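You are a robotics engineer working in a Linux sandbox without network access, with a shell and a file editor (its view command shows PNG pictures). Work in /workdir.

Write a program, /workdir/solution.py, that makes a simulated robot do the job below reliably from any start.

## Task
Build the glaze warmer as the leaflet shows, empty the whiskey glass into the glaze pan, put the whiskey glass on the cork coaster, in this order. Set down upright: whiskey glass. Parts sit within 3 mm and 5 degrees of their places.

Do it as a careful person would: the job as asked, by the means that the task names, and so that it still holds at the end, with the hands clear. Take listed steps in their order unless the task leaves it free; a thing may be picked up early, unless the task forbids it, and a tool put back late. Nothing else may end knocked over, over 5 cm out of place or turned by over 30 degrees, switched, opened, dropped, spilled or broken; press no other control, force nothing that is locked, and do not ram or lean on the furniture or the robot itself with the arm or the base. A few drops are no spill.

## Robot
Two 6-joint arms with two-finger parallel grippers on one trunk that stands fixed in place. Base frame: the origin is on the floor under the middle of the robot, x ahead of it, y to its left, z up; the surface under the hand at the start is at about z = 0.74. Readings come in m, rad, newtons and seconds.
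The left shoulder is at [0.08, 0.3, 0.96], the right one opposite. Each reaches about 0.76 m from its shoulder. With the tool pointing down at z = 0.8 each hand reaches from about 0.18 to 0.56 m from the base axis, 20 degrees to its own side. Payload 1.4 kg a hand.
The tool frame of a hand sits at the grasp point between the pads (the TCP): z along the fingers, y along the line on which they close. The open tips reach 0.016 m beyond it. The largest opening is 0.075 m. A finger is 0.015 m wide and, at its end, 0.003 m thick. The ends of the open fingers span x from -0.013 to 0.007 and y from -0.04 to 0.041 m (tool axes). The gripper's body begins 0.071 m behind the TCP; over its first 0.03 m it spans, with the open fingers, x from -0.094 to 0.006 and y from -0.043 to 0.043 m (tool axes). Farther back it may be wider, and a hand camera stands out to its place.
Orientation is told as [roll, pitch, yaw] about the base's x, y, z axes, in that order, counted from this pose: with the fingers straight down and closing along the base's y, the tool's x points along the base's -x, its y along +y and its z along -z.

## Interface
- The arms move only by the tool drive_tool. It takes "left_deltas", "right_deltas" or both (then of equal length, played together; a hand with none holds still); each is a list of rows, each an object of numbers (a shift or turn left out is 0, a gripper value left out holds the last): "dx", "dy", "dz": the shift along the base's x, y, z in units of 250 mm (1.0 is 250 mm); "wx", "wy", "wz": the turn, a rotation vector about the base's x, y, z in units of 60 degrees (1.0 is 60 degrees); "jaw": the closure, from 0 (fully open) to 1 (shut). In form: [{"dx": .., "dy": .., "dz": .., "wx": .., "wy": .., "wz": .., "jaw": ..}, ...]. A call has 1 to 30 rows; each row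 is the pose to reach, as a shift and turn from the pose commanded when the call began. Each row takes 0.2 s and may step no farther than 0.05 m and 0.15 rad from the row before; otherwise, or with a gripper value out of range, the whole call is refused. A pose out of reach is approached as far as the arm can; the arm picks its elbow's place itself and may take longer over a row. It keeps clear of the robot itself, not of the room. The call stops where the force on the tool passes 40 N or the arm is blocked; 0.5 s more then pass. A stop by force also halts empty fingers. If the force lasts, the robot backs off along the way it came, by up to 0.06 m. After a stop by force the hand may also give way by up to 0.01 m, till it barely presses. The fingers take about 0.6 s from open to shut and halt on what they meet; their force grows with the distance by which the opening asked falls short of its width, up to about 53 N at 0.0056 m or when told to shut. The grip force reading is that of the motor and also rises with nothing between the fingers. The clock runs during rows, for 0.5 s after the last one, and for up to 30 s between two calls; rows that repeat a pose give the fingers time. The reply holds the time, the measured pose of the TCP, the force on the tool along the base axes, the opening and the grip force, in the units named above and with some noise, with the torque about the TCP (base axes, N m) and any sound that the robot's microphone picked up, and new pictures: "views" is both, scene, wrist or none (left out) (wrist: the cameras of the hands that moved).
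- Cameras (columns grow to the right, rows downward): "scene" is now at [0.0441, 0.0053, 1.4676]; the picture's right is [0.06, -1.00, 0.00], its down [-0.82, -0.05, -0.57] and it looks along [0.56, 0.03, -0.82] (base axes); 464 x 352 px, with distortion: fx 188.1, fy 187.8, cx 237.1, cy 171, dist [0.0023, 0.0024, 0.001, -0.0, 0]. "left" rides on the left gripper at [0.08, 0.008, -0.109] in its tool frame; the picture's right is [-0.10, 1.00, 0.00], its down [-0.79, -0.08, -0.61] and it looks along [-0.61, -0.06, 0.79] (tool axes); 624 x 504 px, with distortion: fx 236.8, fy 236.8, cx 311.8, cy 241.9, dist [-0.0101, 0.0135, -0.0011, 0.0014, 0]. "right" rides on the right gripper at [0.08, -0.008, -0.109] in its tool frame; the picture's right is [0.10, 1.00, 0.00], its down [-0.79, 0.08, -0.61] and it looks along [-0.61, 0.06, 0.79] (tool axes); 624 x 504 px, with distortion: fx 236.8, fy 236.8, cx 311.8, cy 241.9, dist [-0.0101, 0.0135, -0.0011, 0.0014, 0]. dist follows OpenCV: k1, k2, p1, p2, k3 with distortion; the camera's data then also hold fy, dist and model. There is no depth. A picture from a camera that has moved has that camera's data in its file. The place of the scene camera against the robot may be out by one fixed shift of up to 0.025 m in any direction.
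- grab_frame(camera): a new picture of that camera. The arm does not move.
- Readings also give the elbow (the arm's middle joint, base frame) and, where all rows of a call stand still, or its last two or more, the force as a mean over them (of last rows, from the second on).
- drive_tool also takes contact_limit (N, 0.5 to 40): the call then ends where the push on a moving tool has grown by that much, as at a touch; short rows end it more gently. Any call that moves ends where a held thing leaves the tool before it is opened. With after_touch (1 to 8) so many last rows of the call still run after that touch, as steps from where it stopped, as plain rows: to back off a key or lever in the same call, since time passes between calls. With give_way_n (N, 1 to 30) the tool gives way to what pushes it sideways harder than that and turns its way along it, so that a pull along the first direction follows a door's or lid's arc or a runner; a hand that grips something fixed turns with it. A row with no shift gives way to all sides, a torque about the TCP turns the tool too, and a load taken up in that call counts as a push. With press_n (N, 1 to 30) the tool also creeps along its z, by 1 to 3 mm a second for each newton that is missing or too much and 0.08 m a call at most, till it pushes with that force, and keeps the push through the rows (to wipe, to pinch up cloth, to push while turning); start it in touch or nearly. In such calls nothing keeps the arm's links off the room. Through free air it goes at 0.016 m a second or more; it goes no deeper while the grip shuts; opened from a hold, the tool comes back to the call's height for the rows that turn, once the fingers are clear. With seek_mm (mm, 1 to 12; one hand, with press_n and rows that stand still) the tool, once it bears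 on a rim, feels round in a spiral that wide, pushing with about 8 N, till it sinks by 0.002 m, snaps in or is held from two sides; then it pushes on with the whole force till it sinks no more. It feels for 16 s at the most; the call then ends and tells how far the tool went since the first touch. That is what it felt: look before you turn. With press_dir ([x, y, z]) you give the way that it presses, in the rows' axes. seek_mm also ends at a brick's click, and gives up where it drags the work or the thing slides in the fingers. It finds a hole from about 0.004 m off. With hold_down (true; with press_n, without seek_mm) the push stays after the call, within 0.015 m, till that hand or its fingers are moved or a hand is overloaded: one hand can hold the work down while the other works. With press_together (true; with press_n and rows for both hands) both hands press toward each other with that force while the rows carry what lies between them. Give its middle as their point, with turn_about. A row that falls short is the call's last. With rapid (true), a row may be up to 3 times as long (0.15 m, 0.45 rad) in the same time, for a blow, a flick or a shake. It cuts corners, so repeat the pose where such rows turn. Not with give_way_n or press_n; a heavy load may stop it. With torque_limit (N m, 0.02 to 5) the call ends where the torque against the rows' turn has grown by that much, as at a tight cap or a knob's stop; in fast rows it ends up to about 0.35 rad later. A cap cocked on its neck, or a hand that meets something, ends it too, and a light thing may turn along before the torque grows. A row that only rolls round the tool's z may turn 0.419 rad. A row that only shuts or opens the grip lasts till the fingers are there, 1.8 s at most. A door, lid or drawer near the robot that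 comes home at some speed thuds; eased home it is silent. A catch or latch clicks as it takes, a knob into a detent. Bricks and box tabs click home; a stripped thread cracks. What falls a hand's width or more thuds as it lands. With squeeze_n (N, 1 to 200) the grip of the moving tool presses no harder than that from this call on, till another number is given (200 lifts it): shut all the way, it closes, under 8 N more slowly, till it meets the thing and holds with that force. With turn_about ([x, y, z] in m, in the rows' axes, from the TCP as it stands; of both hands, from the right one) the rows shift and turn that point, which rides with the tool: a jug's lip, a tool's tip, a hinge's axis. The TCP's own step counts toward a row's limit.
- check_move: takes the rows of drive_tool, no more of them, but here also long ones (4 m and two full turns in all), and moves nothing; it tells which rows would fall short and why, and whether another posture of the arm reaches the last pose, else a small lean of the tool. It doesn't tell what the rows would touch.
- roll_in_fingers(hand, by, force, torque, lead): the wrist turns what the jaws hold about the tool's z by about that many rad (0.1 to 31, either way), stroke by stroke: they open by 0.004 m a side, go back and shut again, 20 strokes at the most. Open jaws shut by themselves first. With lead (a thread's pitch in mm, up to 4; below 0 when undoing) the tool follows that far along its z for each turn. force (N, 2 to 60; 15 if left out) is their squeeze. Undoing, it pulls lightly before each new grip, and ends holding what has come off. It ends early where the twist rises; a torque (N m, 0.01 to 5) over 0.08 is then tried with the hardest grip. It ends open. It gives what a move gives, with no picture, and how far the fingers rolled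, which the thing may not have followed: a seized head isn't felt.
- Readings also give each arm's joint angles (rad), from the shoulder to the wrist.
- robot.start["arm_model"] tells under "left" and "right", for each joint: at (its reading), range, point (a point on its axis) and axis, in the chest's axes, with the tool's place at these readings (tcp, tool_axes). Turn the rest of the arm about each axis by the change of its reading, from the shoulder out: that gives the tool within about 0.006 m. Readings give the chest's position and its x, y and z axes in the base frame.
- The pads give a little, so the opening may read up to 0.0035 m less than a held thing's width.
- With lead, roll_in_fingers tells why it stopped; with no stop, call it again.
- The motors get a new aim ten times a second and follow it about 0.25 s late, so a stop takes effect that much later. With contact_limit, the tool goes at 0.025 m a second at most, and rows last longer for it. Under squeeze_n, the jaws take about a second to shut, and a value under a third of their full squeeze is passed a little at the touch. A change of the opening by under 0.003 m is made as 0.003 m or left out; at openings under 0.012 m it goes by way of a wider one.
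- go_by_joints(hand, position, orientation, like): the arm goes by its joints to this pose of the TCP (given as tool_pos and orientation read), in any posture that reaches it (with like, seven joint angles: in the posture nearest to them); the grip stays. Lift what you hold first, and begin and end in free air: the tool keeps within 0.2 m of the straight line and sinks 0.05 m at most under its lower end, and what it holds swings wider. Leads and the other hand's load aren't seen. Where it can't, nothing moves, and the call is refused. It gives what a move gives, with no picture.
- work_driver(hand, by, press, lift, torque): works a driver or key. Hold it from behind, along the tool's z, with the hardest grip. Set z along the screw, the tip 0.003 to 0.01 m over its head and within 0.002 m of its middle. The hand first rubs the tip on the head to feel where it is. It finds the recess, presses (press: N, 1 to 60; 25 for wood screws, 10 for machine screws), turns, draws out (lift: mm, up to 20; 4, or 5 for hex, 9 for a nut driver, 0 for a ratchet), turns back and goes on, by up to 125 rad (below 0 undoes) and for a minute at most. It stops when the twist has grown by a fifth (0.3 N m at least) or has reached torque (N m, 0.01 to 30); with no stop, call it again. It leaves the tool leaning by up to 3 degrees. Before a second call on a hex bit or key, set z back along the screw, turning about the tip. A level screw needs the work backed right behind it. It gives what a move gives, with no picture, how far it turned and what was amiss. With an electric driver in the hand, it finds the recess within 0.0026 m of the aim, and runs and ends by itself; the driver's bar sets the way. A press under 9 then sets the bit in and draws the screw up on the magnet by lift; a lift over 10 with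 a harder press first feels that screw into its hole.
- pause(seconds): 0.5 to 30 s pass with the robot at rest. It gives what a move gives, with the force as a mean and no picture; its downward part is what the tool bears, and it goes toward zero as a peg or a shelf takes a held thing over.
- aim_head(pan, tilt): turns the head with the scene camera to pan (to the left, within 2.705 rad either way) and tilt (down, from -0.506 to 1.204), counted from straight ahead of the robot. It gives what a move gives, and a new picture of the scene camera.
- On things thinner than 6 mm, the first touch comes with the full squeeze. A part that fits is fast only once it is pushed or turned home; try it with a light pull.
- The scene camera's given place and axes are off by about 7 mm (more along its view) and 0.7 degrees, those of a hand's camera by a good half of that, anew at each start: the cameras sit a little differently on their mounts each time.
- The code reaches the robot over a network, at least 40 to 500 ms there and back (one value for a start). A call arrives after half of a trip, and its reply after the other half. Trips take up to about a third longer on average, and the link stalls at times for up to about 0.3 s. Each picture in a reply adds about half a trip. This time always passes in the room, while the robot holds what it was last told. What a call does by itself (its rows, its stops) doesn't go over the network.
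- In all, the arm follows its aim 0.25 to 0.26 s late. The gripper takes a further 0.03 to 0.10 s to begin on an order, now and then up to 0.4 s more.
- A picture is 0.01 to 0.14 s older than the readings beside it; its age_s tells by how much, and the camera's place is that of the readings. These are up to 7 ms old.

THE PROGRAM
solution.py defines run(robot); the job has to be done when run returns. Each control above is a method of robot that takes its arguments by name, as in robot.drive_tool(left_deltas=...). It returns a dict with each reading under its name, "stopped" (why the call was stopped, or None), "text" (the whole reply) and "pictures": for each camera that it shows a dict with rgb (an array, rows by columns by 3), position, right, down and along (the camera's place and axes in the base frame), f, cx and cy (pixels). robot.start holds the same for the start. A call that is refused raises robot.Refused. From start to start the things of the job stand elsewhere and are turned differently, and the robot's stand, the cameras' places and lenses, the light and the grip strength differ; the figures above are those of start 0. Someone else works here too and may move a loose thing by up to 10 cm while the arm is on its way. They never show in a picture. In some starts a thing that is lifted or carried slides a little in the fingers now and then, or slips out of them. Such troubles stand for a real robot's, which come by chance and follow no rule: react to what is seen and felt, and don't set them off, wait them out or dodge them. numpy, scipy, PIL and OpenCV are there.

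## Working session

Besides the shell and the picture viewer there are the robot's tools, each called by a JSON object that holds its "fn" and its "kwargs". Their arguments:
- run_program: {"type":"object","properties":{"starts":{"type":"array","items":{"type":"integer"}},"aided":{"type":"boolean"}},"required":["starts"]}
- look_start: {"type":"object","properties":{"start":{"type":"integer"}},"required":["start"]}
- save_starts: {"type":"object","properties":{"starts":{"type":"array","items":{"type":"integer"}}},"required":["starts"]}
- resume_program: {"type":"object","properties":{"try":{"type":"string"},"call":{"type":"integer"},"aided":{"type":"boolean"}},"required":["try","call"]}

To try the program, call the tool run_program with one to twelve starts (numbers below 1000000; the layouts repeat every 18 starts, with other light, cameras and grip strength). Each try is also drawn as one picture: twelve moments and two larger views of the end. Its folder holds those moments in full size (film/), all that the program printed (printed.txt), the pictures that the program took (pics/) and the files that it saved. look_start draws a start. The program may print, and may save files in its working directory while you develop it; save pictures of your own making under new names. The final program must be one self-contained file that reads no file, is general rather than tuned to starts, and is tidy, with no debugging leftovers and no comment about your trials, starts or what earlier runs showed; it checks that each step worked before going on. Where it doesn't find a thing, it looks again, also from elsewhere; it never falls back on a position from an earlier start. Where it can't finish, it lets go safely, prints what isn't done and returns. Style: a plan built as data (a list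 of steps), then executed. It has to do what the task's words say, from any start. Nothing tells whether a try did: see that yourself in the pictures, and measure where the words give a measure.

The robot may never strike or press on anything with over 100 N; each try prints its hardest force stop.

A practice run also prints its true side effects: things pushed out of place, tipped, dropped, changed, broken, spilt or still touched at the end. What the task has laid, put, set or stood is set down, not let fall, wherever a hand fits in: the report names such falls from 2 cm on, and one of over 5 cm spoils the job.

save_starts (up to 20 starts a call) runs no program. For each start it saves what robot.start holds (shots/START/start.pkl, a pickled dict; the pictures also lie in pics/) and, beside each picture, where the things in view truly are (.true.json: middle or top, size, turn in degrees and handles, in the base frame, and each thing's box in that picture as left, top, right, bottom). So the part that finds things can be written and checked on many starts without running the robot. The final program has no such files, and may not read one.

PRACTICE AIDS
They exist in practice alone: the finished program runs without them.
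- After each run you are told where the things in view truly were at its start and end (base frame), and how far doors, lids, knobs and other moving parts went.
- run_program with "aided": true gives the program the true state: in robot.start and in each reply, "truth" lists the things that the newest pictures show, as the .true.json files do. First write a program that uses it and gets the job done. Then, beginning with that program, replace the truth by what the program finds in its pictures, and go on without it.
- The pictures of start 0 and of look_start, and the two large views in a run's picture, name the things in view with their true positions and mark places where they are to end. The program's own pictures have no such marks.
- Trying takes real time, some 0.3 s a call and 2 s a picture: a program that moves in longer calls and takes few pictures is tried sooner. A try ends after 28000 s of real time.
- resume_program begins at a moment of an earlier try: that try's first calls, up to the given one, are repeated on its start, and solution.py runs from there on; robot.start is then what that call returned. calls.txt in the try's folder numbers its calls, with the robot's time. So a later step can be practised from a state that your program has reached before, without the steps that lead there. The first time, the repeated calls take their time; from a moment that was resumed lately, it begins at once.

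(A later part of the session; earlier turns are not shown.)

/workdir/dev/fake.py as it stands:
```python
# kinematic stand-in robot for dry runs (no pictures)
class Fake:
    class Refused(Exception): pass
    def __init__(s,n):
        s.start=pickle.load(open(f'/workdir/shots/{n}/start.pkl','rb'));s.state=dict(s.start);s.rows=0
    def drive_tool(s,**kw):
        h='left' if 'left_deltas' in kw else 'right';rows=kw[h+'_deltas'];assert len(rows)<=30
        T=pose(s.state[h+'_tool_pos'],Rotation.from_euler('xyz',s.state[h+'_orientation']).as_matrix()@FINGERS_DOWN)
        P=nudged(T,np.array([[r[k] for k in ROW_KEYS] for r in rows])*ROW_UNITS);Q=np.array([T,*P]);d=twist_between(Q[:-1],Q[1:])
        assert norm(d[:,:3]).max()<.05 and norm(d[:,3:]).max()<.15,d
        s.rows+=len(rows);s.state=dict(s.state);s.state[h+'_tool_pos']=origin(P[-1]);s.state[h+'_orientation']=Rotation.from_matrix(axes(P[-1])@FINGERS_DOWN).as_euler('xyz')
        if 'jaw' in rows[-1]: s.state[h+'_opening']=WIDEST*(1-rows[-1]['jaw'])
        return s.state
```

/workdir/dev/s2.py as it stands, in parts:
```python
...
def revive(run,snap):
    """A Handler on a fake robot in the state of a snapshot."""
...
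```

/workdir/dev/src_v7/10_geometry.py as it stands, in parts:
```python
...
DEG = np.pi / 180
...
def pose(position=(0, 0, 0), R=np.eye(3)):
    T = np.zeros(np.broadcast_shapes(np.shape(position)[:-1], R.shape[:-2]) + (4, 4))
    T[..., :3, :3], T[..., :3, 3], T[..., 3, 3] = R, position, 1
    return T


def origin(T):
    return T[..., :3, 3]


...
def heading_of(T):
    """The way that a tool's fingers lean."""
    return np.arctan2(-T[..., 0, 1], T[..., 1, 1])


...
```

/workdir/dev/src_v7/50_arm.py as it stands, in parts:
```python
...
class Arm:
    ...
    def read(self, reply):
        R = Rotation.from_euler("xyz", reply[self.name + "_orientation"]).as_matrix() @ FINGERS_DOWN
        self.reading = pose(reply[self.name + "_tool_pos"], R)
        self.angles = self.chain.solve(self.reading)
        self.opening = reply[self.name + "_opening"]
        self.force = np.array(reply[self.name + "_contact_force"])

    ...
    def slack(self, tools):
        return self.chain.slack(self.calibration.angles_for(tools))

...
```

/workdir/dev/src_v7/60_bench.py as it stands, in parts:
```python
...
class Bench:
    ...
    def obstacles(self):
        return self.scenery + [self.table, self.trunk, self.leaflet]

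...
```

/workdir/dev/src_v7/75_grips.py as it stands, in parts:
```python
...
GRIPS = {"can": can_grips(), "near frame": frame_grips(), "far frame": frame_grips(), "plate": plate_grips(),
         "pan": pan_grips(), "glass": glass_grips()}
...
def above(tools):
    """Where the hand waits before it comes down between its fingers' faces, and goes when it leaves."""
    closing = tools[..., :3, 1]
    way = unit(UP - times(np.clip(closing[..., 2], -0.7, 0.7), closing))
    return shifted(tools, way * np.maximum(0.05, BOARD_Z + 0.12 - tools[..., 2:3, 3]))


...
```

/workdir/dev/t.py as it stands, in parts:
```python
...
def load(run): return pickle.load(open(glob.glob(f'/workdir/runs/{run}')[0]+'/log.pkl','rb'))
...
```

```bash
cd /workdir; cat src/80_handling.py src/90_plan.py
```

```text
# --------------------------------------------------------------------------------------- handling

# Where a thing may go: poses on a support, how deep it goes in there, and how far off it may end.
Place = namedtuple("Place", "support poses depth tolerance")
PRESS = 1.5

# How widely a part that will not go in is tried beside where the cameras put its place.
FEELING = [0.001, 0.001, 0, 0, 0, 1.2 * DEG]


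def shows_liquid(shot, glass):
    """Whether the lower part of a glass looks more amber than what lies to both sides of it."""
    across = unit(np.cross(UP, glass.position - shot.eye))

    def blueness(*offsets):
        aside, z = combinations(offsets, (0.010, 0.013, 0.016))
        colours = shot.colours(shot.project(carry(glass.pose, times(z, UP)) + times(aside, across))[None])[0]
        return np.median((colours[:, 2] + 5) / (colours[:, 0] + 5))

    beside = min(blueness(-0.036, -0.033, -0.030), blueness(0.030, 0.033, 0.036), 0.8)
    return blueness(*np.linspace(-0.016, 0.016, 9)) < 0.72 * beside


class Handler(Lookout):
    """Picks things up, sets them down and pours."""

    def __init__(self, robot):
        super().__init__(robot)
        self.chance = np.random.default_rng(0)

    def goals(self, place):
        return self.bench[place.support].pose @ place.poses

    def spot(self, where, depth=0.0):
        return Place("board", (inverse(self.bench["board"].pose) @ where)[None], depth, 0.003 if depth else 0.008)

    def measure(self, arm, shots):
        """Looks how the load sits in the fingers, where it may have slid; the hand's own shot comes first."""
        thing, scenery, tries = arm.load, self.bench.scenery, []
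        if not arm.has_grip:
            raise Trouble(f"the {thing.name} is not properly in the fingers")
        for doubt in (1, 4):
            slide = np.array([[2 * doubt, 1, 2 * doubt], [0.8 * doubt ** 0.5, 2 * doubt, 0.8 * doubt ** 0.5]])
            prior = spread_about(arm.tool, thing.pose, slide[0] / 1000, slide[1] * DEG)
            fit = fit_edges(thing, shots, [thing], scenery, prior)
            tries.append((fit.share - 0.02 * doubt, fit, thing.pose))
            arm.place_load()
            if fit.share > 0.7 or fit.in_view < 25:
                break
        _, fit, where = max(tries, key=lambda t: t[0])
        if fit.share < 0.4 and fit.in_view >= 25:
            raise Trouble(f"the {thing.name} does not show in the fingers")
        thing.pose = where
        if shots[-1].sure and not shots[0].sure:
            fit = fit_edges(thing, shots[1:], [thing], scenery, spread(0.0015, 0.3 * DEG))
            where = thing.pose if fit.holds() else where
        arm.hold(thing, inverse(where) @ arm.tool)

    def close_in(self, thing, plan, back=above, **doubts):
        """Brings the fingers to a thing after a last look at it; gives the tool's pose there."""
        arm, opening = plan.arm, plan.grips.opening
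        arm.set_fingers(opening)
        self.travel(arm, back(thing.pose @ plan.grip))
        arm.settle(back(thing.pose @ plan.grip), 0.02)
        shot = self.look(arm)
        self.roll_call([shot])
        if self.bench.follow(thing, [shot], **doubts).fails():
            if not self.holder(thing):
                thing.lose()
            raise Trouble(f"the {thing.name} is no longer in place")
        target = thing.pose @ plan.grip
        if arm.gaps(target[None], opening, [self.other(arm).body]).min() < 0:
            raise Trouble(f"the other hand is in the way at the {thing.name}")
        arm.follow([target], GENTLE)
        arm.settle(target, 0.002)
        if norm(origin(arm.tool) - origin(target)) > 0.006:
            arm.follow([back(target)], GENTLE)
            raise Trouble(f"the {arm.name} hand was held up at the {thing.name}")
        return target

    def pick_up(self, thing, plan):
        arm, grips = plan.arm, plan.grips
        self.look_round(arm, thing)
        target = self.close_in(thing, plan)
        if grips.sink:
            arm.ease(shifted(target, -UP * grips.sink), PRESS)
        arm.grasp(grips)
        self.bench.mounted.pop(thing, None)
        thing.last_pose = thing.pose
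        arm.hold(thing, inverse(thing.pose) @ arm.tool if grips.sink else plan.grip)
        if not arm.has_grip:
            raise Trouble(f"the fingers have missed the {thing.name}")
        arm.ease(target, -WEIGHTS[thing.name], wiggle=0)
        arm.follow([above(target)], GENTLE)

    def take_over(self, thing, plan):
        """Has the other hand hold a thing out, and takes it from there."""
        giver, arm = plan.giving.arm, plan.arm
        self.take(thing, plan.giving)
        self.park(arm)
        self.travel(giver, giver.tool_for(plan.meeting))
        self.measure(giver, [self.look(giver)])
        self.close_in(thing, plan, behind, shift=0.005, rise=0.005, tilt=2 * DEG)
        arm.grasp(plan.grips)
        if not arm.has_grip:
            self.release(arm, behind)
            raise Trouble(f"the {arm.name} hand has missed the {thing.name}")
        arm.hold(thing, plan.grip)
        self.release(giver, behind)

    def take(self, thing, plan):
        """Gets a thing into the planned grip, unless it is there already."""
        if plan.arm.load is not thing:
            (self.take_over if plan.giving else self.pick_up)(thing, plan)
            self.measure(plan.arm, [self.look(plan.arm)])

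    def inspect(self, arm, watched):
        """Looks at the load and round it, with both cameras if the other one watches."""
        shots = [self.look(arm)] + ([self.look(self.other(arm))] if watched else [])
        self.measure(arm, shots)
        self.roll_call(shots)

    def seat(self, arm, place, number):
        """Steers the load into its place, until that bears it; tells whether the other hand watches."""
        thing, depth, close = arm.load, place.depth, 0.42 * place.tolerance
        push, down = WEIGHTS[thing.name] + PRESS, place.tolerance + 0.001

        def raised(height, feeler=np.zeros(6)):
            return arm.tool_for(shifted(nudged(self.goals(place)[number], feeler), UP * height))

        def offset():
            return thing.position - origin(self.goals(place)[number])

        self.park(self.other(arm))
        self.travel(arm, above(raised(0)))
        arm.settle(above(raised(0)), 0.02)
        watched = self.watch(arm, self.goals(place)[number])
        self.inspect(arm, watched)
        for feeler in self.chance.normal(0, FEELING, (4, 6)) * [[0], [0], [1], [1]]:
            arm.settle(raised(depth + 0.007), 0.002)
            self.inspect(arm, watched)
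            if norm(offset()[:2] - feeler[:2]) > close:
                arm.settle(raised(depth + 0.006, feeler), close)
            arm.ease(raised(max(depth - 0.006, 0), feeler))
            if depth == 0 or offset()[2] < depth - 0.001:
                arm.ease(raised(-0.001), push)
                self.inspect(arm, watched)
                for _ in range(3):
                    if offset()[2] < down and norm(offset()[:2]) > close:
                        arm.ease(shifted(arm.aimed_at, -0.7 * offset() * [1, 1, 0]))
                if offset()[2] < down and norm(offset()[:2]) < place.tolerance:
                    return watched
                arm.ease(raised(0), -push)
            arm.rise(depth + 0.007 - offset()[2])
        raise Trouble(f"the {thing.name} does not go into its place")

    def release(self, arm, back=above):
        arm.hold(None)
        arm.set_fingers(max(arm.grips.opening, arm.opening))
        arm.aim = arm.reading
        arm.follow([back(arm.tool)], GENTLE)

    def deliver(self, thing, place, plan):
        """Takes a thing to a place, lets go and looks whether it sits there."""
        arm = plan.arm
        self.take(thing, plan)
        watched = self.seat(arm, place, plan.goal)
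        self.release(arm)
        shots = [self.look(self.other(arm))] if watched else []
        while len(shots) < 2:
            shots.append(self.view(arm, thing.top[None] + UP * 0.002, earlier=shots)[0])
        goal = self.goals(place)[plan.goal]
        fit = self.bench.refit(thing, [shot for shot in shots if shot.sure] or shots, 0.002, 0.002, DEG)
        error = twist_between(goal, thing.pose)
        if fit.fails(0.4):
            thing.lose()
            raise Trouble(f"the {thing.name} does not show in its place")
        if norm(error[:2]) > place.tolerance or error[2] > place.tolerance + 0.0005 or norm(error[3:]) > 3 * DEG:
            raise Trouble(f"the {thing.name} sits off its place")
        if place.depth:
            thing.pose = goal

    def detours(self, thing, planner):
        """Ways to set the thing itself, or one that is in its way, down elsewhere so that a plan comes about."""
        bench = self.bench
        movers = [thing] + [other for other in self.loose if other is not thing and not self.holder(thing)
                            and other.name in ("can", "pan", "glass")
                            and planner([obstacle for obstacle in bench.obstacles if obstacle is not other])]
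        for mover in movers:
            stand_in, spots = Thing(mover.name, mover.shape), bench.free_spots(mover)
            for stand_in.pose in spots[::1 + len(spots) // 50]:
                first = plan_transfer(self.arms, bench.obstacles, mover, stand_in.pose[None])
                onward = first and planner([stand_in if other is mover else other for other in bench.obstacles],
                                           stand_in if mover is thing else thing)
                if onward:
                    yield first.cost + onward.cost, mover, self.spot(stand_in.pose), first

    def plan(self, thing, place, surcharge=None):
        """How to take a thing to a place; makes room or changes the grip first where it has to."""
        def planner(obstacles, subject=thing):
            direct = plan_transfer(self.arms, obstacles, subject, self.goals(place), surcharge)
            if direct or thing.name in VESSELS:
                return direct
            return plan_handover(self.arms, obstacles, subject, self.goals(place), self.chance)

        plan = planner(self.bench.obstacles)
        if plan is None:
            detours = list(itertools.islice(self.detours(thing, planner), 6))
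            if detours:
                self.deliver(*min(detours, key=lambda detour: detour[0])[1:])
                plan = planner(self.bench.obstacles)
        if plan is None:
            raise Trouble(f"no hand can take the {thing.name} where it has to go")
        return plan

    def choose(self, names):
        """Of things that are alike, the one in hand or else one that a hand can take and that nothing lies on."""
        def hindrance(thing):
            lifted = carry(shifted(thing.pose, UP * 0.01), thing.shape.skin(0.01))
            buried = any(other.distance(lifted).min() < 0 for other in self.loose if other is not thing)
            return not self.holder(thing), not ways_to_hold(self.arms, self.bench.obstacles, thing), buried

        things = [self.bench[name] for name in names if self.bench[name] not in self.bench.mounted]
        return min(things, key=hindrance) if things[1:] else things[0]

    def put(self, thing, place):
        self.deliver(thing, place, self.plan(thing, place))
        self.bench.mount(thing, self.bench[place.support])

    def empty(self, glass, place):
        """Empties the glass into the pan, in a grip that also suits the place where it goes next."""
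        pan = self.bench["pan"]

        def pour(arm, grip):
            return plan_pour(arm, self.bench.obstacles, glass, pan, grip)

        def pouring_costs(arm, grips):
            _, first, back = np.unique(np.round(grips[:, 2, 2], 3), True, True)
            return np.array([pour(arm, grip)[0] for grip in grips[first]])[back]

        plan = self.plan(glass, place, pouring_costs)
        arm = plan.arm
        self.take(glass, plan)
        self.park(self.other(arm))
        for _ in range(3):
            grip = inverse(arm.load_in_tool)
            cost, path = pour(arm, grip)
            if cost == np.inf:
                raise Trouble("the glass cannot be tipped as it is held")
            self.travel(arm, path[0])
            arm.settle(path[0], 0.005, wiggle=0)
            shot = self.look(arm)
            self.measure(arm, [shot])
            if effort(twist_between(pose(), arm.load_in_tool @ grip) * [1, 1, 1, 0.3, 0.3, 0.3]) < 0.005:
                break
        rim = Thing("pan", bowl_shape(), pan.pose)
        if self.bench.refit(rim, [shot], 0.003, 0.003).fails():
            raise Trouble("the pan does not show under the glass")
        arm.follow(path[:3], STEADY)
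        arm.follow(path[3:], POURING)
        arm.send([arm.aim] * 12)
        arm.follow(path[::-1], STEADY)
        shot = self.look(arm)
        self.measure(arm, [shot])
        if shows_liquid(shot, glass):
            raise Trouble("the glass does not look empty")

    def level(self, coaster, _):
        """Nudges a coaster that hangs over the board's edge onto the board, for a glass to stand upright on it."""
        def overhang():
            out, beyond = self.bench.nearest_edge(coaster.position)
            return out, (beyond + 0.02) * (-0.008 < beyond < 0.025)

        out, push = overhang()
        if not push:
            return
        heading, lean = combinations(np.arange(0, 360, 15) * DEG, np.array([0, 10, 20]) * DEG)
        beside = np.r_[coaster.position[:2], TABLE_Z + 0.004] + out * (FEET["coaster"] + 0.015)
        nudges = Grips(inverse(coaster.pose) @ on_tiptoe(beside, heading, lean), lean, 0.0, 0.0)
        ends, plans = np.array([coaster.pose, shifted(coaster.pose, -out * (push + 0.012))]), []
        for arm in self.arms:
            costs = grip_costs(arm, nudges, ends, self.bench.obstacles, coaster).sum(0)
            plans.append(Transfer(costs.min(), arm, nudges, nudges.poses[costs.argmin()]))
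        plan = cheapest(plans)
        if plan is None:
            raise Trouble("no hand can get at the coaster")
        self.look_round(plan.arm, coaster)
        end = shifted(self.close_in(coaster, plan), -out * (push + 0.012))
        plan.arm.follow([end], GENTLE / 2)
        plan.arm.follow([shifted(end, out * 0.01), above(shifted(end, out * 0.01))], GENTLE)
        plan.arm.set_fingers(WIDEST)
        coaster.lose()
        self.find_lost()
        if overhang()[1]:
            raise Trouble("the coaster still hangs over the edge")

    def recover(self):
        """Gets the hands clear after a trouble, and finds what is lost."""
        for arm in self.arms:
            arm.aim = arm.reading
            if arm.load and not arm.has_grip:
                for thing in [arm.load] + [thing for thing in self.loose if thing.name in FRAMES
                                           and norm(thing.position - arm.load.position) < 0.18]:
                    thing.lose()
                self.release(arm)
            elif arm.tool[2, 3] < BOARD_Z + 0.11:
                arm.follow([above(arm.tool)], GENTLE)
        self.find_lost()

    def put_back(self, arm):
        """Lets go of a load where it was taken or, failing that, on whatever lies under it."""
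        thing = arm.load
        try:
            self.seat(arm, self.spot(thing.last_pose, PEG_LENGTH if thing.name in FRAMES else 0), 0)
        except Trouble:
            with suppress(Trouble):
                arm.follow([shifted(arm.tool, UP * (TABLE_Z - thing.position[2]))], GENTLE, contact_limit=8)
        self.release(arm)

    def withdraw(self, arm):
        """Frees a hand and takes it out of the way."""
        if arm.load and arm.has_grip:
            self.put_back(arm)
        elif arm.load:
            self.release(arm)
        self.park(arm)


# ------------------------------------------------------------------------------------------- plan

def place_on(support, at, turns, depth=0.0, tolerance=0.003):
    return Place(support, spun(pose(at), turns), depth, tolerance)


Step = namedtuple("Step", "text action things place needed", defaults=(None, True))
ANY_TURN = range(0, 360, 10)
PLATE_Z = BASE_HEIGHT + FRAME_HEIGHT
ON_COASTER = place_on("coaster", UP * COASTER_HEIGHT, ANY_TURN, tolerance=0.008)

PLAN = [
    Step("put the fuel can into the recess of the base", Handler.put, ["can"],
         place_on("base", UP * (BASE_HEIGHT - RECESS_DEPTH), ANY_TURN, RECESS_DEPTH)),
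    Step("stand a side frame in the left holes", Handler.put, FRAMES,
         Place("base", FRAME_SLOTS[0] @ FLIPS, PEG_LENGTH, 0.003)),
    Step("stand a side frame in the right holes", Handler.put, FRAMES,
         Place("base", FRAME_SLOTS[1] @ FLIPS, PEG_LENGTH, 0.003)),
    Step("lay the top plate on the frames' pegs", Handler.put, ["plate"],
         place_on("base", UP * PLATE_Z, (0, 180), PEG_LENGTH)),
    Step("set the pan between the plate's pins, handle to the near left", Handler.put, ["pan"],
         place_on("base", UP * (PLATE_Z + PLATE_THICKNESS), [135], PEG_LENGTH, 0.0021)),
    Step("see that the coaster lies level", Handler.level, ["coaster"], needed=False),
    Step("empty the whiskey glass into the pan", Handler.empty, ["glass"], ON_COASTER),
    Step("set the whiskey glass on the coaster", Handler.put, ["glass"], ON_COASTER),
]
ATTEMPTS = 6


def carry_out(handler, step):
    """Tries a step until it has worked; tells whether it did."""
    for _ in range(ATTEMPTS):
        try:
            handler.recover()
            step.action(handler, handler.choose(step.things), step.place)
            return True
        except Trouble as trouble:
            print(f"Trouble trying to {step.text}: {trouble}")
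    return False


def run(robot):
    handler, steps = Handler(robot), list(PLAN)
    try:
        handler.get_ready()
    except Trouble as trouble:
        print("Cannot begin:", trouble)
    else:
        while steps and (carry_out(handler, steps[0]) or not steps[0].needed):
            steps.pop(0)
        for arm in handler.arms:
            try:
                handler.withdraw(arm)
            except Trouble as trouble:
                print(f"Trouble clearing the {arm.name} hand: {trouble}")
    for step in steps:
        print("Not done:", step.text)
```

```bash
cd /workdir; ls runs/021_start10; cat runs/021_start10/printed.txt | head -30; cat dev/q8.py; cat dev/r8.py; cat dev/s2.py; cat dev/p1.py; cat dev/stat.py
```

```text
calls.txt
dbg.txt
film
film.png
log.pkl
pics
printed.txt
snaps.pkl
solution.py
Trouble trying to put the fuel can into the recess of the base: [31] dropped on purpose
   [89] STOPPED stopped in row 9 (left hand): the held thing left the tool; the commanded pose is now the measured one
Trouble trying to stand a side frame in the left holes: [89] the left hand was stopped: stopped in row 9 (left hand): the held thing left the tool; the commanded pose is now the measured one
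   [110] STOPPED stopped in row 8 (left hand): the held thing left the tool; the commanded pose is now the measured one
Trouble trying to stand a side frame in the left holes: [110] the left hand was stopped: stopped in row 8 (left hand): the held thing left the tool; the commanded pose is now the measured one
   [201] OUT OF REACH
Trouble trying to lay the top plate on the frames' pegs: [220] dropped on purpose
Trouble trying to lay the top plate on the frames' pegs: [228] no hand can take the plate where it has to go
Trouble trying to lay the top plate on the frames' pegs: [228] no hand can take the plate where it has to go
Trouble trying to lay the top plate on the frames' pegs: [228] no hand can take the plate where it has to go
Trouble trying to lay the top plate on the frames' pegs: [228] no hand can take the plate where it has to go
Trouble trying to lay the top plate on the frames' pegs: [228] no hand can take the plate where it has to go
Not done: lay the top plate on the frames' pegs
calls 229 sim time 706.6 cpu 154.3
exec(open('/workdir/dev/ev.py').read())
for d in sorted(glob.glob('/workdir/runs/'+sys.argv[1])):
    if not os.path.exists(d+'/log.pkl'): continue
    L,N=pickle.load(open(d+'/log.pkl','rb'));prev={};o=[]
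    for i,(n,k,r) in enumerate(L):
        for t in r.get('truth',[]):
            nm=t['name'].split()[-1]
            if nm in ('pan','base') and (nm=='base' or abs(t['foot_top_z'][0]-.835)<.002):
                v=(*np.rint(np.array(t['centre'][:2])*1e3).astype(int).tolist(),t['yaw'])
                if prev.get(nm)!=v: o.append('%d(%.0fs):%s%s'%(i,r['time_s'],nm,v))
                prev[nm]=v
    print(d.split('/')[-1],' '.join(o))
# true place of a thing over the calls: RUN NAME [first last]
import sys,pickle
L,N=pickle.load(open(f'/workdir/runs/{sys.argv[1]}/log.pkl','rb'));prev=None
for i,(n,k,r) in enumerate(L):
    if len(sys.argv)>3 and not int(sys.argv[3])<=i<=int(sys.argv[4]): continue
    v=[(o['centre'],o['yaw'],o['tilt']) for o in r.get('truth',[]) if sys.argv[2] in o['name']]
    if v and v!=prev: print(i,r['time_s'],v)
    prev=v or prev
exec(open('/workdir/dev/ev.py').read());exec(open('/workdir/dev/fake.py').read())
def restore(run,calls,snap):
    L,N=load(run);S=pickle.load(open(f'/workdir/runs/{run}/snaps.pkl','rb'))[snap]
    shots=[mk(L,[n for n in N if n[0]==c][-1]) for c in calls]
    b=Bench();b.lay_kit(S['poses']['board'][0])
    for n,(p,l) in S['poses'].items(): b[n].pose,b[n].last_pose=p,l
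    b.mounted={b[n]:(b[s],p) for n,(s,p) in S['mounted'].items()}
    return L,b,shots
if __name__=='__main__':
    L,b,shots=restore('017_start2',[64,66],2);f=b['far frame'];print(f.pose,f.last_pose)
    f.lose();t=time.time()
    middle=np.r_[origin(f.last_pose)[:2],BOARD_Z];print(middle)
    import cProfile,pstats
    print(len(b.fallen_poses(f,middle,(.13,.13))),time.time()-t);b.search(f,shots,middle,(.13,.13))
    print(time.time()-t,f.pose is not None and (carry(f.pose,UP*.031),tilt_of(f.pose)/DEG,yaw_of(f.pose)/DEG))
    mont([zoom(sh,[f] if f.pose is not None else [],(.601,.008,.767),.25,b.scenery,500) for sh in shots],'/workdir/v/m.png',2,1)
def revive(run,snap):
    """A Handler on a fake robot in the state of a snapshot."""
    L,b,_=restore(run,[],snap);S=pickle.load(open(f'/workdir/runs/{run}/snaps.pkl','rb'))[snap]
    r=Fake(0);r.start=L[0][2];j=Handler(r);j.bench=b;r.state={k:v for k,v in L[S['call']][2].items() if k!='pictures'};r.state['stopped']=None
    for a,s in zip(j.arms,S['arms']):
        a.calibration.state,a.calibration.covariance=s['cal'];a.read(r.state);a.aim=s['aim']
        if s['load']: a.load,a.load_in_tool,a.grips=b[s['load']],s['lit'],GRIPS[s['load']][0]
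    return L,j
exec(open('/workdir/dev/t.py').read());exec(open('/workdir/dev/fake.py').read())
def hl(T):
    z=T[:3,2];return f"h{heading_of(T)/DEG:.0f}/l{np.arccos(-z[2])/DEG:.0f}"
class P(Handler):
    def deliver(s,th,place,p):
        g=s.goals(place)[p.goal]
        out.append(f"{'DETOUR %s '%origin(g)[:2] if place.support=='board' else ''}{th.name[:5]} {p.arm.name[0]} {p.cost:.1f} {hl(th.pose@p.grip)}>{hl(g@p.grip).split('/')[0]}");th.pose=g
    def take(s,th,p): s.deliver(th,ON_COASTER,p);raise StopIteration
j=P(Fake(0))
for s in eval(sys.argv[1]):
    j.bench=b=Bench();T=truth(s);b.lay_kit(T['board'])
    for n in FEET: b[n].pose=T[n]
    if len(sys.argv)>2:
        rng=np.random.default_rng(s);n=list(FEET)[s//18%4]
        for _ in range(100):
            a=rng.uniform(0,6.3);Q=shifted(T[n],rng.uniform(.04,.1)*np.array([np.cos(a),np.sin(a),0]))
            if min(o.distance(carry(Q,b[n].shape.skin())).min() for o in b.scenery if o.name not in (n,'board'))>.005 and Q[0,3]>T['board'][0,3]-.17: b[n].pose=Q;break
    out=[];t=time.time()
    for st in [*PLAN[:5],PLAN[6]]:
        try: st.action(j,b[st.thing],st.place)
        except Trouble as e: out.append('NONE '+st.thing);b[st.thing].pose=j.goals(st.place)[0]
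        except StopIteration: pass
    line_=' | '.join(out)
    if len(sys.argv)<3: print(s,line_,round(time.time()-t,1))
    else: print(s,n,[o for o in out if 'NONE' in o or 'DETOUR' in o or float(o.split()[-2])>3],round(time.time()-t,1))
# python3 dev/stat.py RUNGLOB : true errors of the parts as last seen, troubles, things moved by others
exec(open('/workdir/dev/t.py').read())
for d in sorted(glob.glob('/workdir/runs/'+sys.argv[1]+'*')):
    try: L,N=load(d.split('/')[-1])
    except Exception as e: print(d,'no log');continue
    last={}
    for n,k,r in L:
        fr=[]
        for o in r.get('truth',[]):
            nm=o['name'].split()[-1]
            if nm=='frame':
                if 'base' in last and abs(o['centre'][0]-last['base']['centre'][0])<.02: last['frame%+d'%np.sign(o['centre'][1]-last['base']['centre'][1])]=o
            else: last[nm]=o
    if 'base' not in last: continue
    B=np.array(last['base']['centre']);by=(last['base']['yaw']+90)*DEG;o=[]
    for nm,at,yaw,sym in (('can',(0,0,.018),0,1e-9),('frame+1',(0,.06,.04),90,180),('frame-1',(0,-.06,.04),90,180),('plate',(0,0,.077),90,180),('pan',(0,0,.117),135,360)):
        if nm not in last: o.append(nm+' -');continue
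        t=last[nm];c=np.array(t['centre'])
        if nm=='pan': c[:2]-=.0445*np.array([np.cos(t['yaw']*DEG),np.sin(t['yaw']*DEG)])
        e=(c-B-turn(UP*by)@np.array(at))*1e3;o.append('%s %.1f/%.0f/%.0f/%d'%(nm,norm(e[:2]),e[2],(t['yaw']-by/DEG-yaw+sym/2)%sym-sym/2,t['tilt']))
    e=(np.array(last['glass']['centre'])-last['coaster']['centre'])*1e3;o.append('glass %.1f/%.0f/%d'%(norm(e[:2]),e[2],last['glass']['tilt']))
    print(d.split('/')[-1],' '.join(o))
```

```bash
cd /workdir; cat dev/full.py dev/rec.py dev/inject2.py build.sh; export OMP_NUM_THREADS=1 OPENBLAS_NUM_THREADS=1; python3 dev/q8.py "runs/021_start1[025]" | head -40
```

```text
def traced(cls, name, after=None):
    f = getattr(cls, name)
    def g(self, *a, **k):
        r = f(self, *a, **k)
        if after: after(self, r, *a)
        return r
    setattr(cls, name, g)
GOAL = [None]
_seat = Handler.seat
def seat_(self, arm, place, number):
    GOAL[0] = (self, place, number); say('-- seat', arm.load.name, arm.name, 'grip z-lean %.0f' % (np.arccos(-arm.tool[2, 2]) / DEG))
    try: return _seat(self, arm, place, number)
    finally: GOAL[0] = None
Handler.seat = seat_
def off_(arm):
    if GOAL[0] and arm.load:
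        j, place, n = GOAL[0]
        if j.bench[place.support].pose is not None: return tw(twist_between(j.goals(place)[n], arm.load.pose))
    return ''
traced(Arm, 'ease', lambda s, r, t, *a: say('ease', s.name, a, off_(s) or 'err ' + tw(twist_between(t, s.tool)), 'F', s.force))
traced(Handler, 'measure', lambda s, r, arm, *a: say('measured', off_(arm)))
traced(Arm, 'set_fingers', lambda s, r, *a: say('fingers', s.name, '%.4f' % s.opening, R_.last[s.name + '_grasp_force'], s.force))
traced(Handler, 'deliver', lambda s, r, thing, *a: truth_of(thing.name.split()[-1]))
traced(Bench, 'search', lambda s, r, thing, *a: (say('search', thing.name, None if thing.pose is None else (thing.position, round(yaw_of(thing.pose) / DEG), round(tilt_of(thing.pose) / DEG))), thing.last_pose is None or truth_of(thing.name.split()[-1])))
_carry_out = carry_out
def carry_out(handler, step):
    say('=====', step.text, 't', R_.last['time_s']); return _carry_out(handler, step)
_init = Trouble.__init__
def init_(self, text): _init(self, '[%d] %s' % (R_.n, text)); say('TROUBLE', text)
Trouble.__init__ = init_
_run = run
def run(robot): dev_run(robot, _run)
def snapshot(h):
    b = h.bench
    return dict(call=R_.n, poses={n: (t.pose, t.last_pose) for n, t in b.things.items()}, mounted={t.name: (s.name, p) for t, (s, p) in b.mounted.items()},
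                arms=[dict(cal=(a.calibration.state, a.calibration.covariance), lens=a.lens.pose, cov=np.packbits(a.lens.covered), aim=a.aim, load=a.load and a.load.name, lit=a.load_in_tool) for a in h.arms])
SNAPS = []
_recover = Handler.recover
def recover_(self):
    SNAPS.append(snapshot(self)); pickle.dump(SNAPS, open('snaps.pkl', 'wb')); _recover(self)
Handler.recover = recover_

# ---------------- dev only
import pickle, time, traceback
np.set_printoptions(precision=4, suppress=True, linewidth=170)
LOG = []
class Rec:
    def __init__(s, robot):
        s._r = robot; s.start = robot.start; s.Refused = robot.Refused; s.n = 0; s.last = robot.start
        LOG.append(('start', {}, robot.start))
    def __getattr__(s, name):
        f = getattr(s._r, name)
        def call(**kw):
            rep = f(**kw); s.n += 1
            if 'time_s' in rep: s.last = rep
            LOG.append((name, kw, rep))
            if rep.get('stopped'): print('   [%d] STOPPED %s' % (s.n, rep['stopped']))
            if 'out of reach' in rep.get('text', ''): print('   [%d] OUT OF REACH' % s.n)
            return rep
        return call
def dev_run(robot, body):
    global R_
    R_ = Rec(robot); t = time.process_time()
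    try: body(R_)
    except Exception: print(traceback.format_exc())
    print('calls', R_.n, 'sim time', R_.last['time_s'], 'cpu', round(time.process_time() - t, 1))
    pickle.dump((LOG, NOTES), open('log.pkl', 'wb'))
NOTES = []
DBG = open('dbg.txt', 'w')
def say(*a): print('[%d]' % R_.n, *a, file=DBG, flush=True)
def tw(t): return '(%s mm, %s deg)' % (' '.join('%.1f' % v for v in t[:3] * 1e3), ' '.join('%.1f' % v for v in t[3:] / DEG))
_fit, _shoot = fit_edges, Arm.shoot
def shoot_(self):
    shot = _shoot(self); shot.call = R_.n; return shot
Arm.shoot = shoot_
def fit_edges(mover, shots, things, scenery, prior):
    f = _fit(mover, shots, things, scenery, prior)
    if len(shots) <= 2 and hasattr(shots[0], 'call'):
        say('  fit', [s.call for s in shots], getattr(mover, 'name', 'camera'), 'share %.2f of %.0f' % (f.share, f.in_view), tw(f.twist), 'sd', tw(np.sqrt(np.diag(f.covariance))))
        for s in shots: NOTES.append((s.call, getattr(mover, 'name', 'camera'), s.pose, np.packbits(s.covered), {t.name: t.pose for t in [*scenery, *things]}, [t.name for t in things], [np.c_[t.shape.centres, t.shape.radii] for t in s.in_front]))
    return f
def truth_of(name):
    for o in R_.last.get('truth', []):
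        if name in o['name']: say('   truth', o['name'], o['centre'], o['yaw'], o['tilt'], o['foot_top_z'])

# dev only: drop the things of the steps in DROP_STEPS once each, at a random point of their carry
FAULT = {}
_travel = Handler.travel
def travel_(self, arm, target):
    if arm.load and FAULT.get(STEP[0]) is not None and GOAL[0] and GOAL[0][1].support != 'board':
        path = arm.route(arm.tool, target, self.in_the_way(arm), arm.opening); share = FAULT.pop(STEP[0])
        arm.follow(path[1:max(2, int(share * len(path)))], STEADY); say('INJECT drop at', round(share, 2), arm.load.position)
        arm.set_fingers(arm.grips.width + 0.004, squeeze_n=200); arm.send([arm.aim] * 3); arm.set_fingers(0)
        raise Trouble('dropped on purpose')
    _travel(self, arm, target)
Handler.travel = travel_
STEP = [None]
_carry2 = carry_out
def carry_out(handler, step):
    STEP[0] = step.text; return _carry2(handler, step)
_run2 = run
def run(robot):
    rng = np.random.default_rng(int(1e6 * robot.start['pictures']['scene']['f']))
    for k in DROP_STEPS: FAULT[PLAN[k].text] = rng.uniform(0.03, 0.3) if rng.uniform() < 0.55 else rng.uniform(0.3, 1.0)
    del PLAN[max(DROP_STEPS) + 1:]
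    _run2(robot)
#!/bin/bash
cd /workdir; if [ -n "$1" ]; then cat src/*.py dev/rec.py "$@" > solution.py; else cat src/*.py > solution.py; fi; python3 -m py_compile solution.py
```

```bash
cd /workdir; export OMP_NUM_THREADS=1 OPENBLAS_NUM_THREADS=1; python3 dev/q8.py "021_start1[025]" | cut -c1-600; grep -v "  fit" runs/021_start10/dbg.txt | awk -F'[][]' '$2>=180' | cut -c1-170 | head -60; sed -n 195,205p runs/021_start10/calls.txt | cut -c1-200
```

```text
021_start10 0(0s):base(602, 15, -90.0)
021_start12 0(0s):base(452, -135, -90.0)
021_start15 0(0s):base(602, 15, -90.0)
[181] measured 
[181] -- seat near frame left grip z-lean 51
[185] ease left () (-13.7 9.4 26.2 mm, 2.2 3.8 -0.5 deg) F [-0.1  0.5 -2.7]
[186] ease left () (0.9 -0.2 49.0 mm, 0.2 0.3 -0.3 deg) F [ 0.7 -0.1 -2.8]
[189] measured (-0.3 -0.6 47.1 mm, 0.2 0.3 -0.4 deg)
[190] ease left () (0.2 -0.9 21.6 mm, -0.1 -0.1 -0.2 deg) F [-0.2  0.5 -2.8]
[191] ease left () (0.3 -0.3 16.3 mm, -0.0 -0.2 0.3 deg) F [-1.   1.1 -2.2]
[193] measured (0.7 0.2 16.4 mm, -0.0 -0.4 0.3 deg)
[194] ease left () (-0.3 0.0 4.4 mm, -0.0 -0.2 0.2 deg) F [ 0.4  0.  -2.3]
[195] ease left (4.5,) (0.2 0.9 -0.8 mm, -0.2 -0.6 0.2 deg) F [-0.2 -0.7  1.4]
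[197] measured (0.3 0.4 0.7 mm, -0.1 -0.8 0.2 deg)
[198] fingers left 0.0296 0.0 [-1.9  0.  -0.3]
[203]    truth side frame [0.601, 0.075, 0.8] 90.0 0 [0.76, 0.84]
[203]    truth side frame [0.602, -0.045, 0.8] -90.0 180 [0.76, 0.84]
[203] ===== lay the top plate on the frames' pegs t 614.3
[207] fingers right 0.0597 0.1 [0.  0.5 0. ]
[209] ease right () err (-0.4 0.2 0.5 mm, 0.0 -0.2 0.1 deg) F [-0.6 -0.4 -0.5]
[212] ease right () err (0.2 0.6 -0.1 mm, -0.0 0.1 -0.1 deg) F [-0.3  0.2 -0.6]
[213] fingers right 0.0367 54.3 [ 0.6 -0.5  0. ]
[214] ease right (-5.0,) err (0.9 -0.0 1.2 mm, -0.3 0.2 0.0 deg) F [-0.7  0.5 -5. ]
[216] measured 
[216] -- seat plate right grip z-lean 37
[217] INJECT drop at 0.23 [ 0.5586 -0.1894  0.9135]
[218] fingers right 0.0410 0.1 [ 0.1 -0.6 -1.5]
[220] fingers right 0.0000 33.0 [-0.1 -1.4  0.1]
[220] TROUBLE dropped on purpose
[221] fingers right 0.0601 0.0 [ 0.6  0.9 -0.8]
[228] search plate (array([ 0.5587, -0.1913,  0.7629]), -180, 9)
[228]    truth top plate [0.56, -0.186, 0.769] -89.0 8 [0.752, 0.786]
[228] TROUBLE no hand can take the plate where it has to go
[228] TROUBLE no hand can take the plate where it has to go
[228] TROUBLE no hand can take the plate where it has to go
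[228] TROUBLE no hand can take the plate where it has to go
[228] TROUBLE no hand can take the plate where it has to go
195 599.4 s drive_tool
196 600.3 s drive_tool
197 601.6 s drive_tool
198 604.7 s drive_tool
199 607.2 s drive_tool
200 608.2 s drive_tool
201 609.6 s drive_tool
202 613.4 s drive_tool
203 614.3 s drive_tool
204 620.0 s drive_tool
205 622.6 s drive_tool
```

View /workdir/runs/021_start10/film.png

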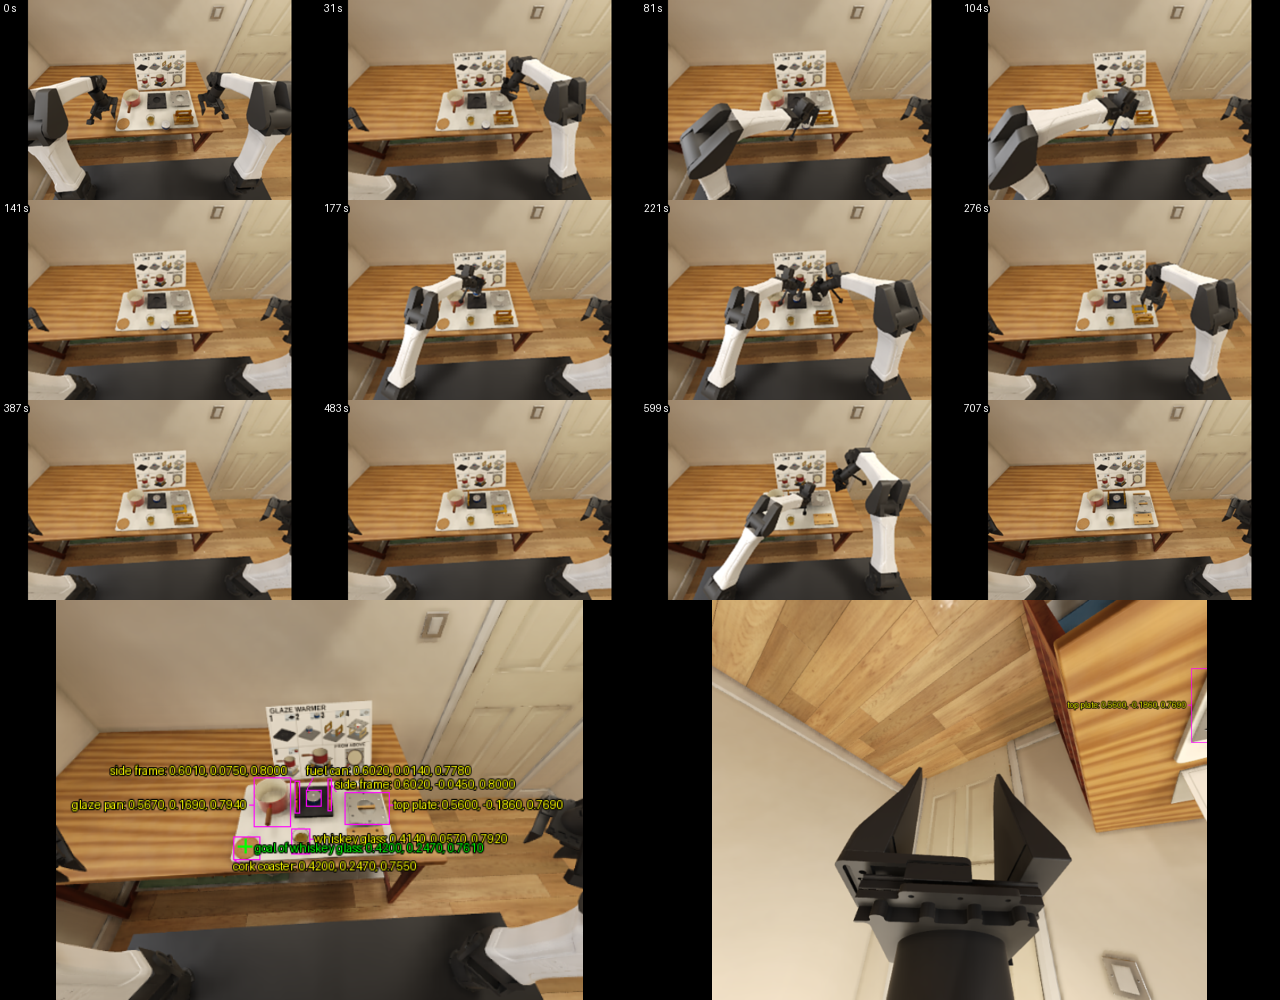

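```bash
cd /workdir; export OMP_NUM_THREADS=1 OPENBLAS_NUM_THREADS=1; for s in 10 12; do python3 dev/r8.py 021_start$s pan | cut -c1-120| head -12; done; grep -v "  fit" runs/021_start10/dbg.txt | grep -n "seat\|TROUBLE\|=====" | cut -c1-150 | head -40;  grep -v "  fit" runs/021_start12/dbg.txt | grep -n "seat\|TROUBLE\|=====" | cut -c1-150 | head -40
```

```text
0 0.0 [([0.568, 0.2, 0.794], -180.0, 0)]
4 10.7 [([0.567, 0.169, 0.794], -179.0, 0)]
0 0.0 [([0.418, 0.05, 0.794], -180.0, 0)]
4 12.2 [([0.375, 0.073, 0.794], -179.0, 0)]
5 13.3 [([0.361, 0.081, 0.794], -178.0, 0)]
1:[2] ===== put the fuel can into the recess of the base t 4.7
12:[27] -- seat can left grip z-lean 44
16:[31] TROUBLE dropped on purpose
26:[53] -- seat can left grip z-lean 44
39:[76] ===== stand a side frame in the left holes t 229.4
46:[88] -- seat far frame left grip z-lean 54
47:[89] TROUBLE the left hand was stopped: stopped in row 9 (left hand): the held thing left the tool; the commanded pose is now the measured one
60:[110] TROUBLE the left hand was stopped: stopped in row 8 (left hand): the held thing left the tool; the commanded pose is now the measured one
74:[132] -- seat far frame left grip z-lean 44
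88:[154] ===== stand a side frame in the right holes t 473.7
103:[181] -- seat near frame left grip z-lean 51
116:[203] ===== lay the top plate on the frames' pegs t 614.3
123:[216] -- seat plate right grip z-lean 37
127:[220] TROUBLE dropped on purpose
131:[228] TROUBLE no hand can take the plate where it has to go
132:[228] TROUBLE no hand can take the plate where it has to go
133:[228] TROUBLE no hand can take the plate where it has to go
134:[228] TROUBLE no hand can take the plate where it has to go
135:[228] TROUBLE no hand can take the plate where it has to go
1:[2] ===== put the fuel can into the recess of the base t 4.8
12:[27] -- seat can left grip z-lean 45
16:[32] TROUBLE dropped on purpose
27:[54] -- seat can right grip z-lean 45
37:[72] ===== stand a side frame in the left holes t 247.8
44:[84] -- seat far frame right grip z-lean 30
56:[104] ===== stand a side frame in the right holes t 334.7
63:[116] -- seat near frame right grip z-lean 30
74:[135] ===== lay the top plate on the frames' pegs t 417.1
81:[147] -- seat plate right grip z-lean 33
85:[151] TROUBLE dropped on purpose
95:[171] -- seat plate right grip z-lean 32
```

```bash
cd /workdir; export OMP_NUM_THREADS=1 OPENBLAS_NUM_THREADS=1; cat > /tmp/a.py <<'E'
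__name__='x';exec(open('/workdir/dev/s2.py').read())
L,N=load('021_start10')
print(L[201][2]['text'][:900]);print(list(L[201][1].keys()),len(list(L[201][1].values())[0]))
L,j=revive('021_start10',-1)
b=j.bench;p=b['plate'];print(p.pose, b['board'].pose[:3,3])
for arm in j.arms:
  for g in GRIPS['plate']:
    tools=p.pose@g.poses
    sl=np.minimum(arm.slack(tools),arm.slack(above(tools)))
    gaps=arm.gaps(tools,g.opening,b.obstacles,p)
    m=gaps.min((1,2));ok=sl>.05
    print(arm.name,g.sink,ok.sum())
    for i in np.argsort(-np.where(ok,m,-1))[:4]:
        k=np.unravel_index(gaps[i].argmin(),gaps[i].shape);print('   ',i,round(sl[i],2),round(m[i]*1e3,1),b.obstacles[k[0]].name,k[1],origin(tools[i]),round(heading_of(tools[i])/DEG))
E
python3 /tmp/a.py
```

```text
time_s: 609.6
left_tool_pos: [0.6027, -0.0427, 0.8583]
left_orientation: [0.017, -1.026, -0.023]
left_contact_force: [0.4, -0.3, -0.3]
left_wrist_torque: [-0.02, 0.02, -0.02]
left_opening: 0.0296
left_grasp_force: 0.0
left_joint angles: [0.681, 1.018, 0.0, 1.079, 0.138, 2.138, 0.386]
left_elbow: [0.2499, 0.1461, 1.0991]
right_tool_pos: [0.5397, -0.2476, 0.9534]
right_orientation: [0.052, -0.532, 1.321]
right_contact_force: [-0.7, -0.2, 0.5]
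right_wrist_torque: [-0.04, 0.02, -0.01]
right_opening: 0.0359
right_grasp_force: 0.0
right_joint angles: [0.01, 0.906, 0.0, 0.625, 1.518, 1.042, -1.3]
right_elbow: [0.2879, -0.2971, 1.123]
right hand out of reach, approached as far as the arm can: row 1 (row 1: joint 4 at its end (1 is at the shoulder); short by 0.006 m and 0.0 rad)
right joints allow a turn about the tool's z of: [0.0, -0.698]
chest position: [0.0, 0.0001, 0.9601]
chest axes: [[1.0,
['right_deltas'] 19
[[-1.      0.004  -0.0018  0.5587]
 [-0.0037 -0.989  -0.148  -0.1913]
 [-0.0023 -0.148   0.989   0.7629]
 [ 0.      0.      0.      1.    ]] [0.5419 0.0091 0.752 ]
right 0.0 34
    14 0.36 -2.4 rack 1 [ 0.5045 -0.1921  0.7667] 90
    15 0.37 -2.4 rack 1 [ 0.5045 -0.1921  0.7667] 90
    16 0.38 -2.4 rack 1 [ 0.5045 -0.1921  0.7667] 90
    17 0.39 -2.4 rack 1 [ 0.5045 -0.1921  0.7667] 90
right 0.004 34
    80 0.11 1.1 board 1 [ 0.5575 -0.1407  0.7909] 0
    84 0.52 1.1 board 1 [ 0.5523 -0.1405  0.7897] 0
    83 0.45 1.1 board 1 [ 0.5535 -0.1406  0.7902] 0
    85 0.59 1.1 board 1 [ 0.5511 -0.1404  0.7891] 0
left 0.0 0
    0 -0.12 -2.5 rack 1 [ 0.5045 -0.1921  0.7667] -90
    1 -0.1 -2.5 rack 1 [ 0.5045 -0.1921  0.7667] -90
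    2 -0.1 -2.5 rack 1 [ 0.5045 -0.1921  0.7667] -90
    3 -0.1 -2.6 board 1 [ 0.5045 -0.1921  0.7667] -90
left 0.004 0
    0 -0.12 0.2 rack 1 [ 0.5045 -0.1974  0.7821] -90
    1 -0.1 0.2 rack 1 [ 0.5045 -0.1962  0.7825] -90
    2 -0.1 0.2 rack 1 [ 0.5045 -0.1948  0.7828] -90
    3 -0.1 0.2 rack 1 [ 0.5045 -0.1935  0.7829] -90
```

```bash
cd /workdir; export OMP_NUM_THREADS=1 OPENBLAS_NUM_THREADS=1; grep "^\[1\(09\|10\|11\)\]" runs/021_start15/dbg.txt | cut -c1-170 | head -30; cat dev/z.py | head -20; cat dev/r1.py
```

```text
[110] ease right () err (-0.9 0.0 -0.3 mm, -0.3 0.3 -0.6 deg) F [ 0.1 -0.4  0.1]
[111]   fit [111] camera share 0.92 of 155 (-0.5 0.2 -0.1 mm, -0.1 0.1 -0.0 deg) sd (0.4 0.7 0.5 mm, 0.1 0.1 0.1 deg)
[111]   fit [111] base share 0.94 of 98 (-0.4 -0.8 0.2 mm, -0.1 -0.0 0.0 deg) sd (0.9 1.2 0.6 mm, 0.3 0.2 0.4 deg)
[111]   fit [111] plate share 0.60 of 62 (0.2 0.8 0.0 mm, -0.0 -0.0 0.1 deg) sd (0.9 0.9 0.7 mm, 0.4 0.4 0.5 deg)
[111]   fit [111] near frame share 0.79 of 22 (-1.3 1.1 0.0 mm, -0.0 -0.1 0.2 deg) sd (0.5 3.0 1.0 mm, 0.5 0.4 0.5 deg)
[111]   fit [111] pan share 0.78 of 81 (0.6 -1.3 -0.9 mm, -0.1 0.1 -0.7 deg) sd (1.5 3.1 0.5 mm, 0.3 0.3 1.8 deg)
[111]   fit [111] pan share 0.67 of 80 (-0.0 -0.0 -0.1 mm, 0.0 -0.0 0.0 deg) sd (0.2 0.2 0.2 mm, 0.0 0.0 0.1 deg)
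[111]   fit [111] glass share 0.35 of 59 (0.9 -0.3 -0.7 mm, 0.1 0.0 0.0 deg) sd (0.9 2.7 0.7 mm, 0.5 0.5 2.0 deg)
[111]   fit [111] coaster share 0.54 of 44 (-3.7 -0.9 -0.3 mm, -0.1 0.1 0.0 deg) sd (1.6 3.0 0.8 mm, 0.5 0.5 2.0 deg)
[111] TROUBLE no longer in place: glass
# python3 dev/z.py RUN "[(call,thing,(local point),size),..]" [cols] : zoomed overlays
exec(open('/workdir/dev/t.py').read())
def shot_at(L,N,c):
    cam,p=list(L[c][2]['pictures'].items())[0];sh=Shot(p);_,mover,sh.pose,cov,P,names,fr=[n for n in N if n[0]==c][-1][:7]
    sh.in_front=[Thing('arm',Balls(b),pose()) for b in fr];sh.covered=np.unpackbits(cov)[:sh.covered.size].reshape(sh.covered.shape)
    return sh,{k:Thing(k,SHAPES[k](),v) for k,v in P.items() if v is not None and k in SHAPES}
if __name__=='__main__':
    L,N=load(sys.argv[1]);ims=[]
    for c,n,pt,z in eval(sys.argv[2]):
        sh,th=shot_at(L,N,c)
        if n=='base': sh.image=255*(sh.image/255)**.55
        im=zoom(sh,[th[n]],carry(th[n].pose,np.array(pt)*1e-3),z,list(th.values()),out=500);cv2.putText(im,str(c),(5,20),0,.6,(0,0,255),2);ims.append(im)
    mont(ims,'/workdir/v/m.png',int(sys.argv[3]) if len(sys.argv)>3 else 3,1)
__name__='x';exec(open('/workdir/dev/z.py').read())
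ims=[]
for run,calls,pt,size in eval(sys.argv[1]):
    L,N=load(run)
    for c in calls:
        if c<0: c=sorted({n[0] for n in N})[c]
        sh,th=shot_at(L,N,c)
        im=zoom(sh,[],np.array(pt),size,out=400);cv2.putText(im,run[4:]+' %d'%c,(5,20),0,.6,(0,0,255),2);ims.append(im)
mont(ims,'/workdir/v/m.png',4,1)
```

```bash
cd /workdir; export OMP_NUM_THREADS=1 OPENBLAS_NUM_THREADS=1; python3 dev/z.py 021_start15 "[(111,'glass',(0,0,40),.12),(111,'glass',(0,0,40),.5)]" 2; grep -h "\] glass share" runs/02[01]_start*/dbg.txt runs/01[6-9]_start*/dbg.txt| awk '{for(i=1;i<=NF;i++) if($i=="share"){s=$(i+1);n=$(i+3)}; if(n>30) print int(s*20)/20}' | sort -n | uniq -c | tr '\n' ';'
```

```text
      1 0.2;      1 0.25;      2 0.3;     11 0.35;     32 0.4;     55 0.45;     98 0.5;     85 0.55;     93 0.6;    142 0.65;    123 0.7;    152 0.75;    144 0.8;    120 0.85;     73 0.9;     15 0.95;Traceback (most recent call last):
  File "/workdir/dev/z.py", line 12, in <module>
    im=zoom(sh,[th[n]],carry(th[n].pose,np.array(pt)*1e-3),z,list(th.values()),out=500);cv2.putText(im,str(c),(5,20),0,.6,(0,0,255),2);ims.append(im)
                ~~^^^
KeyError: 'glass'
```

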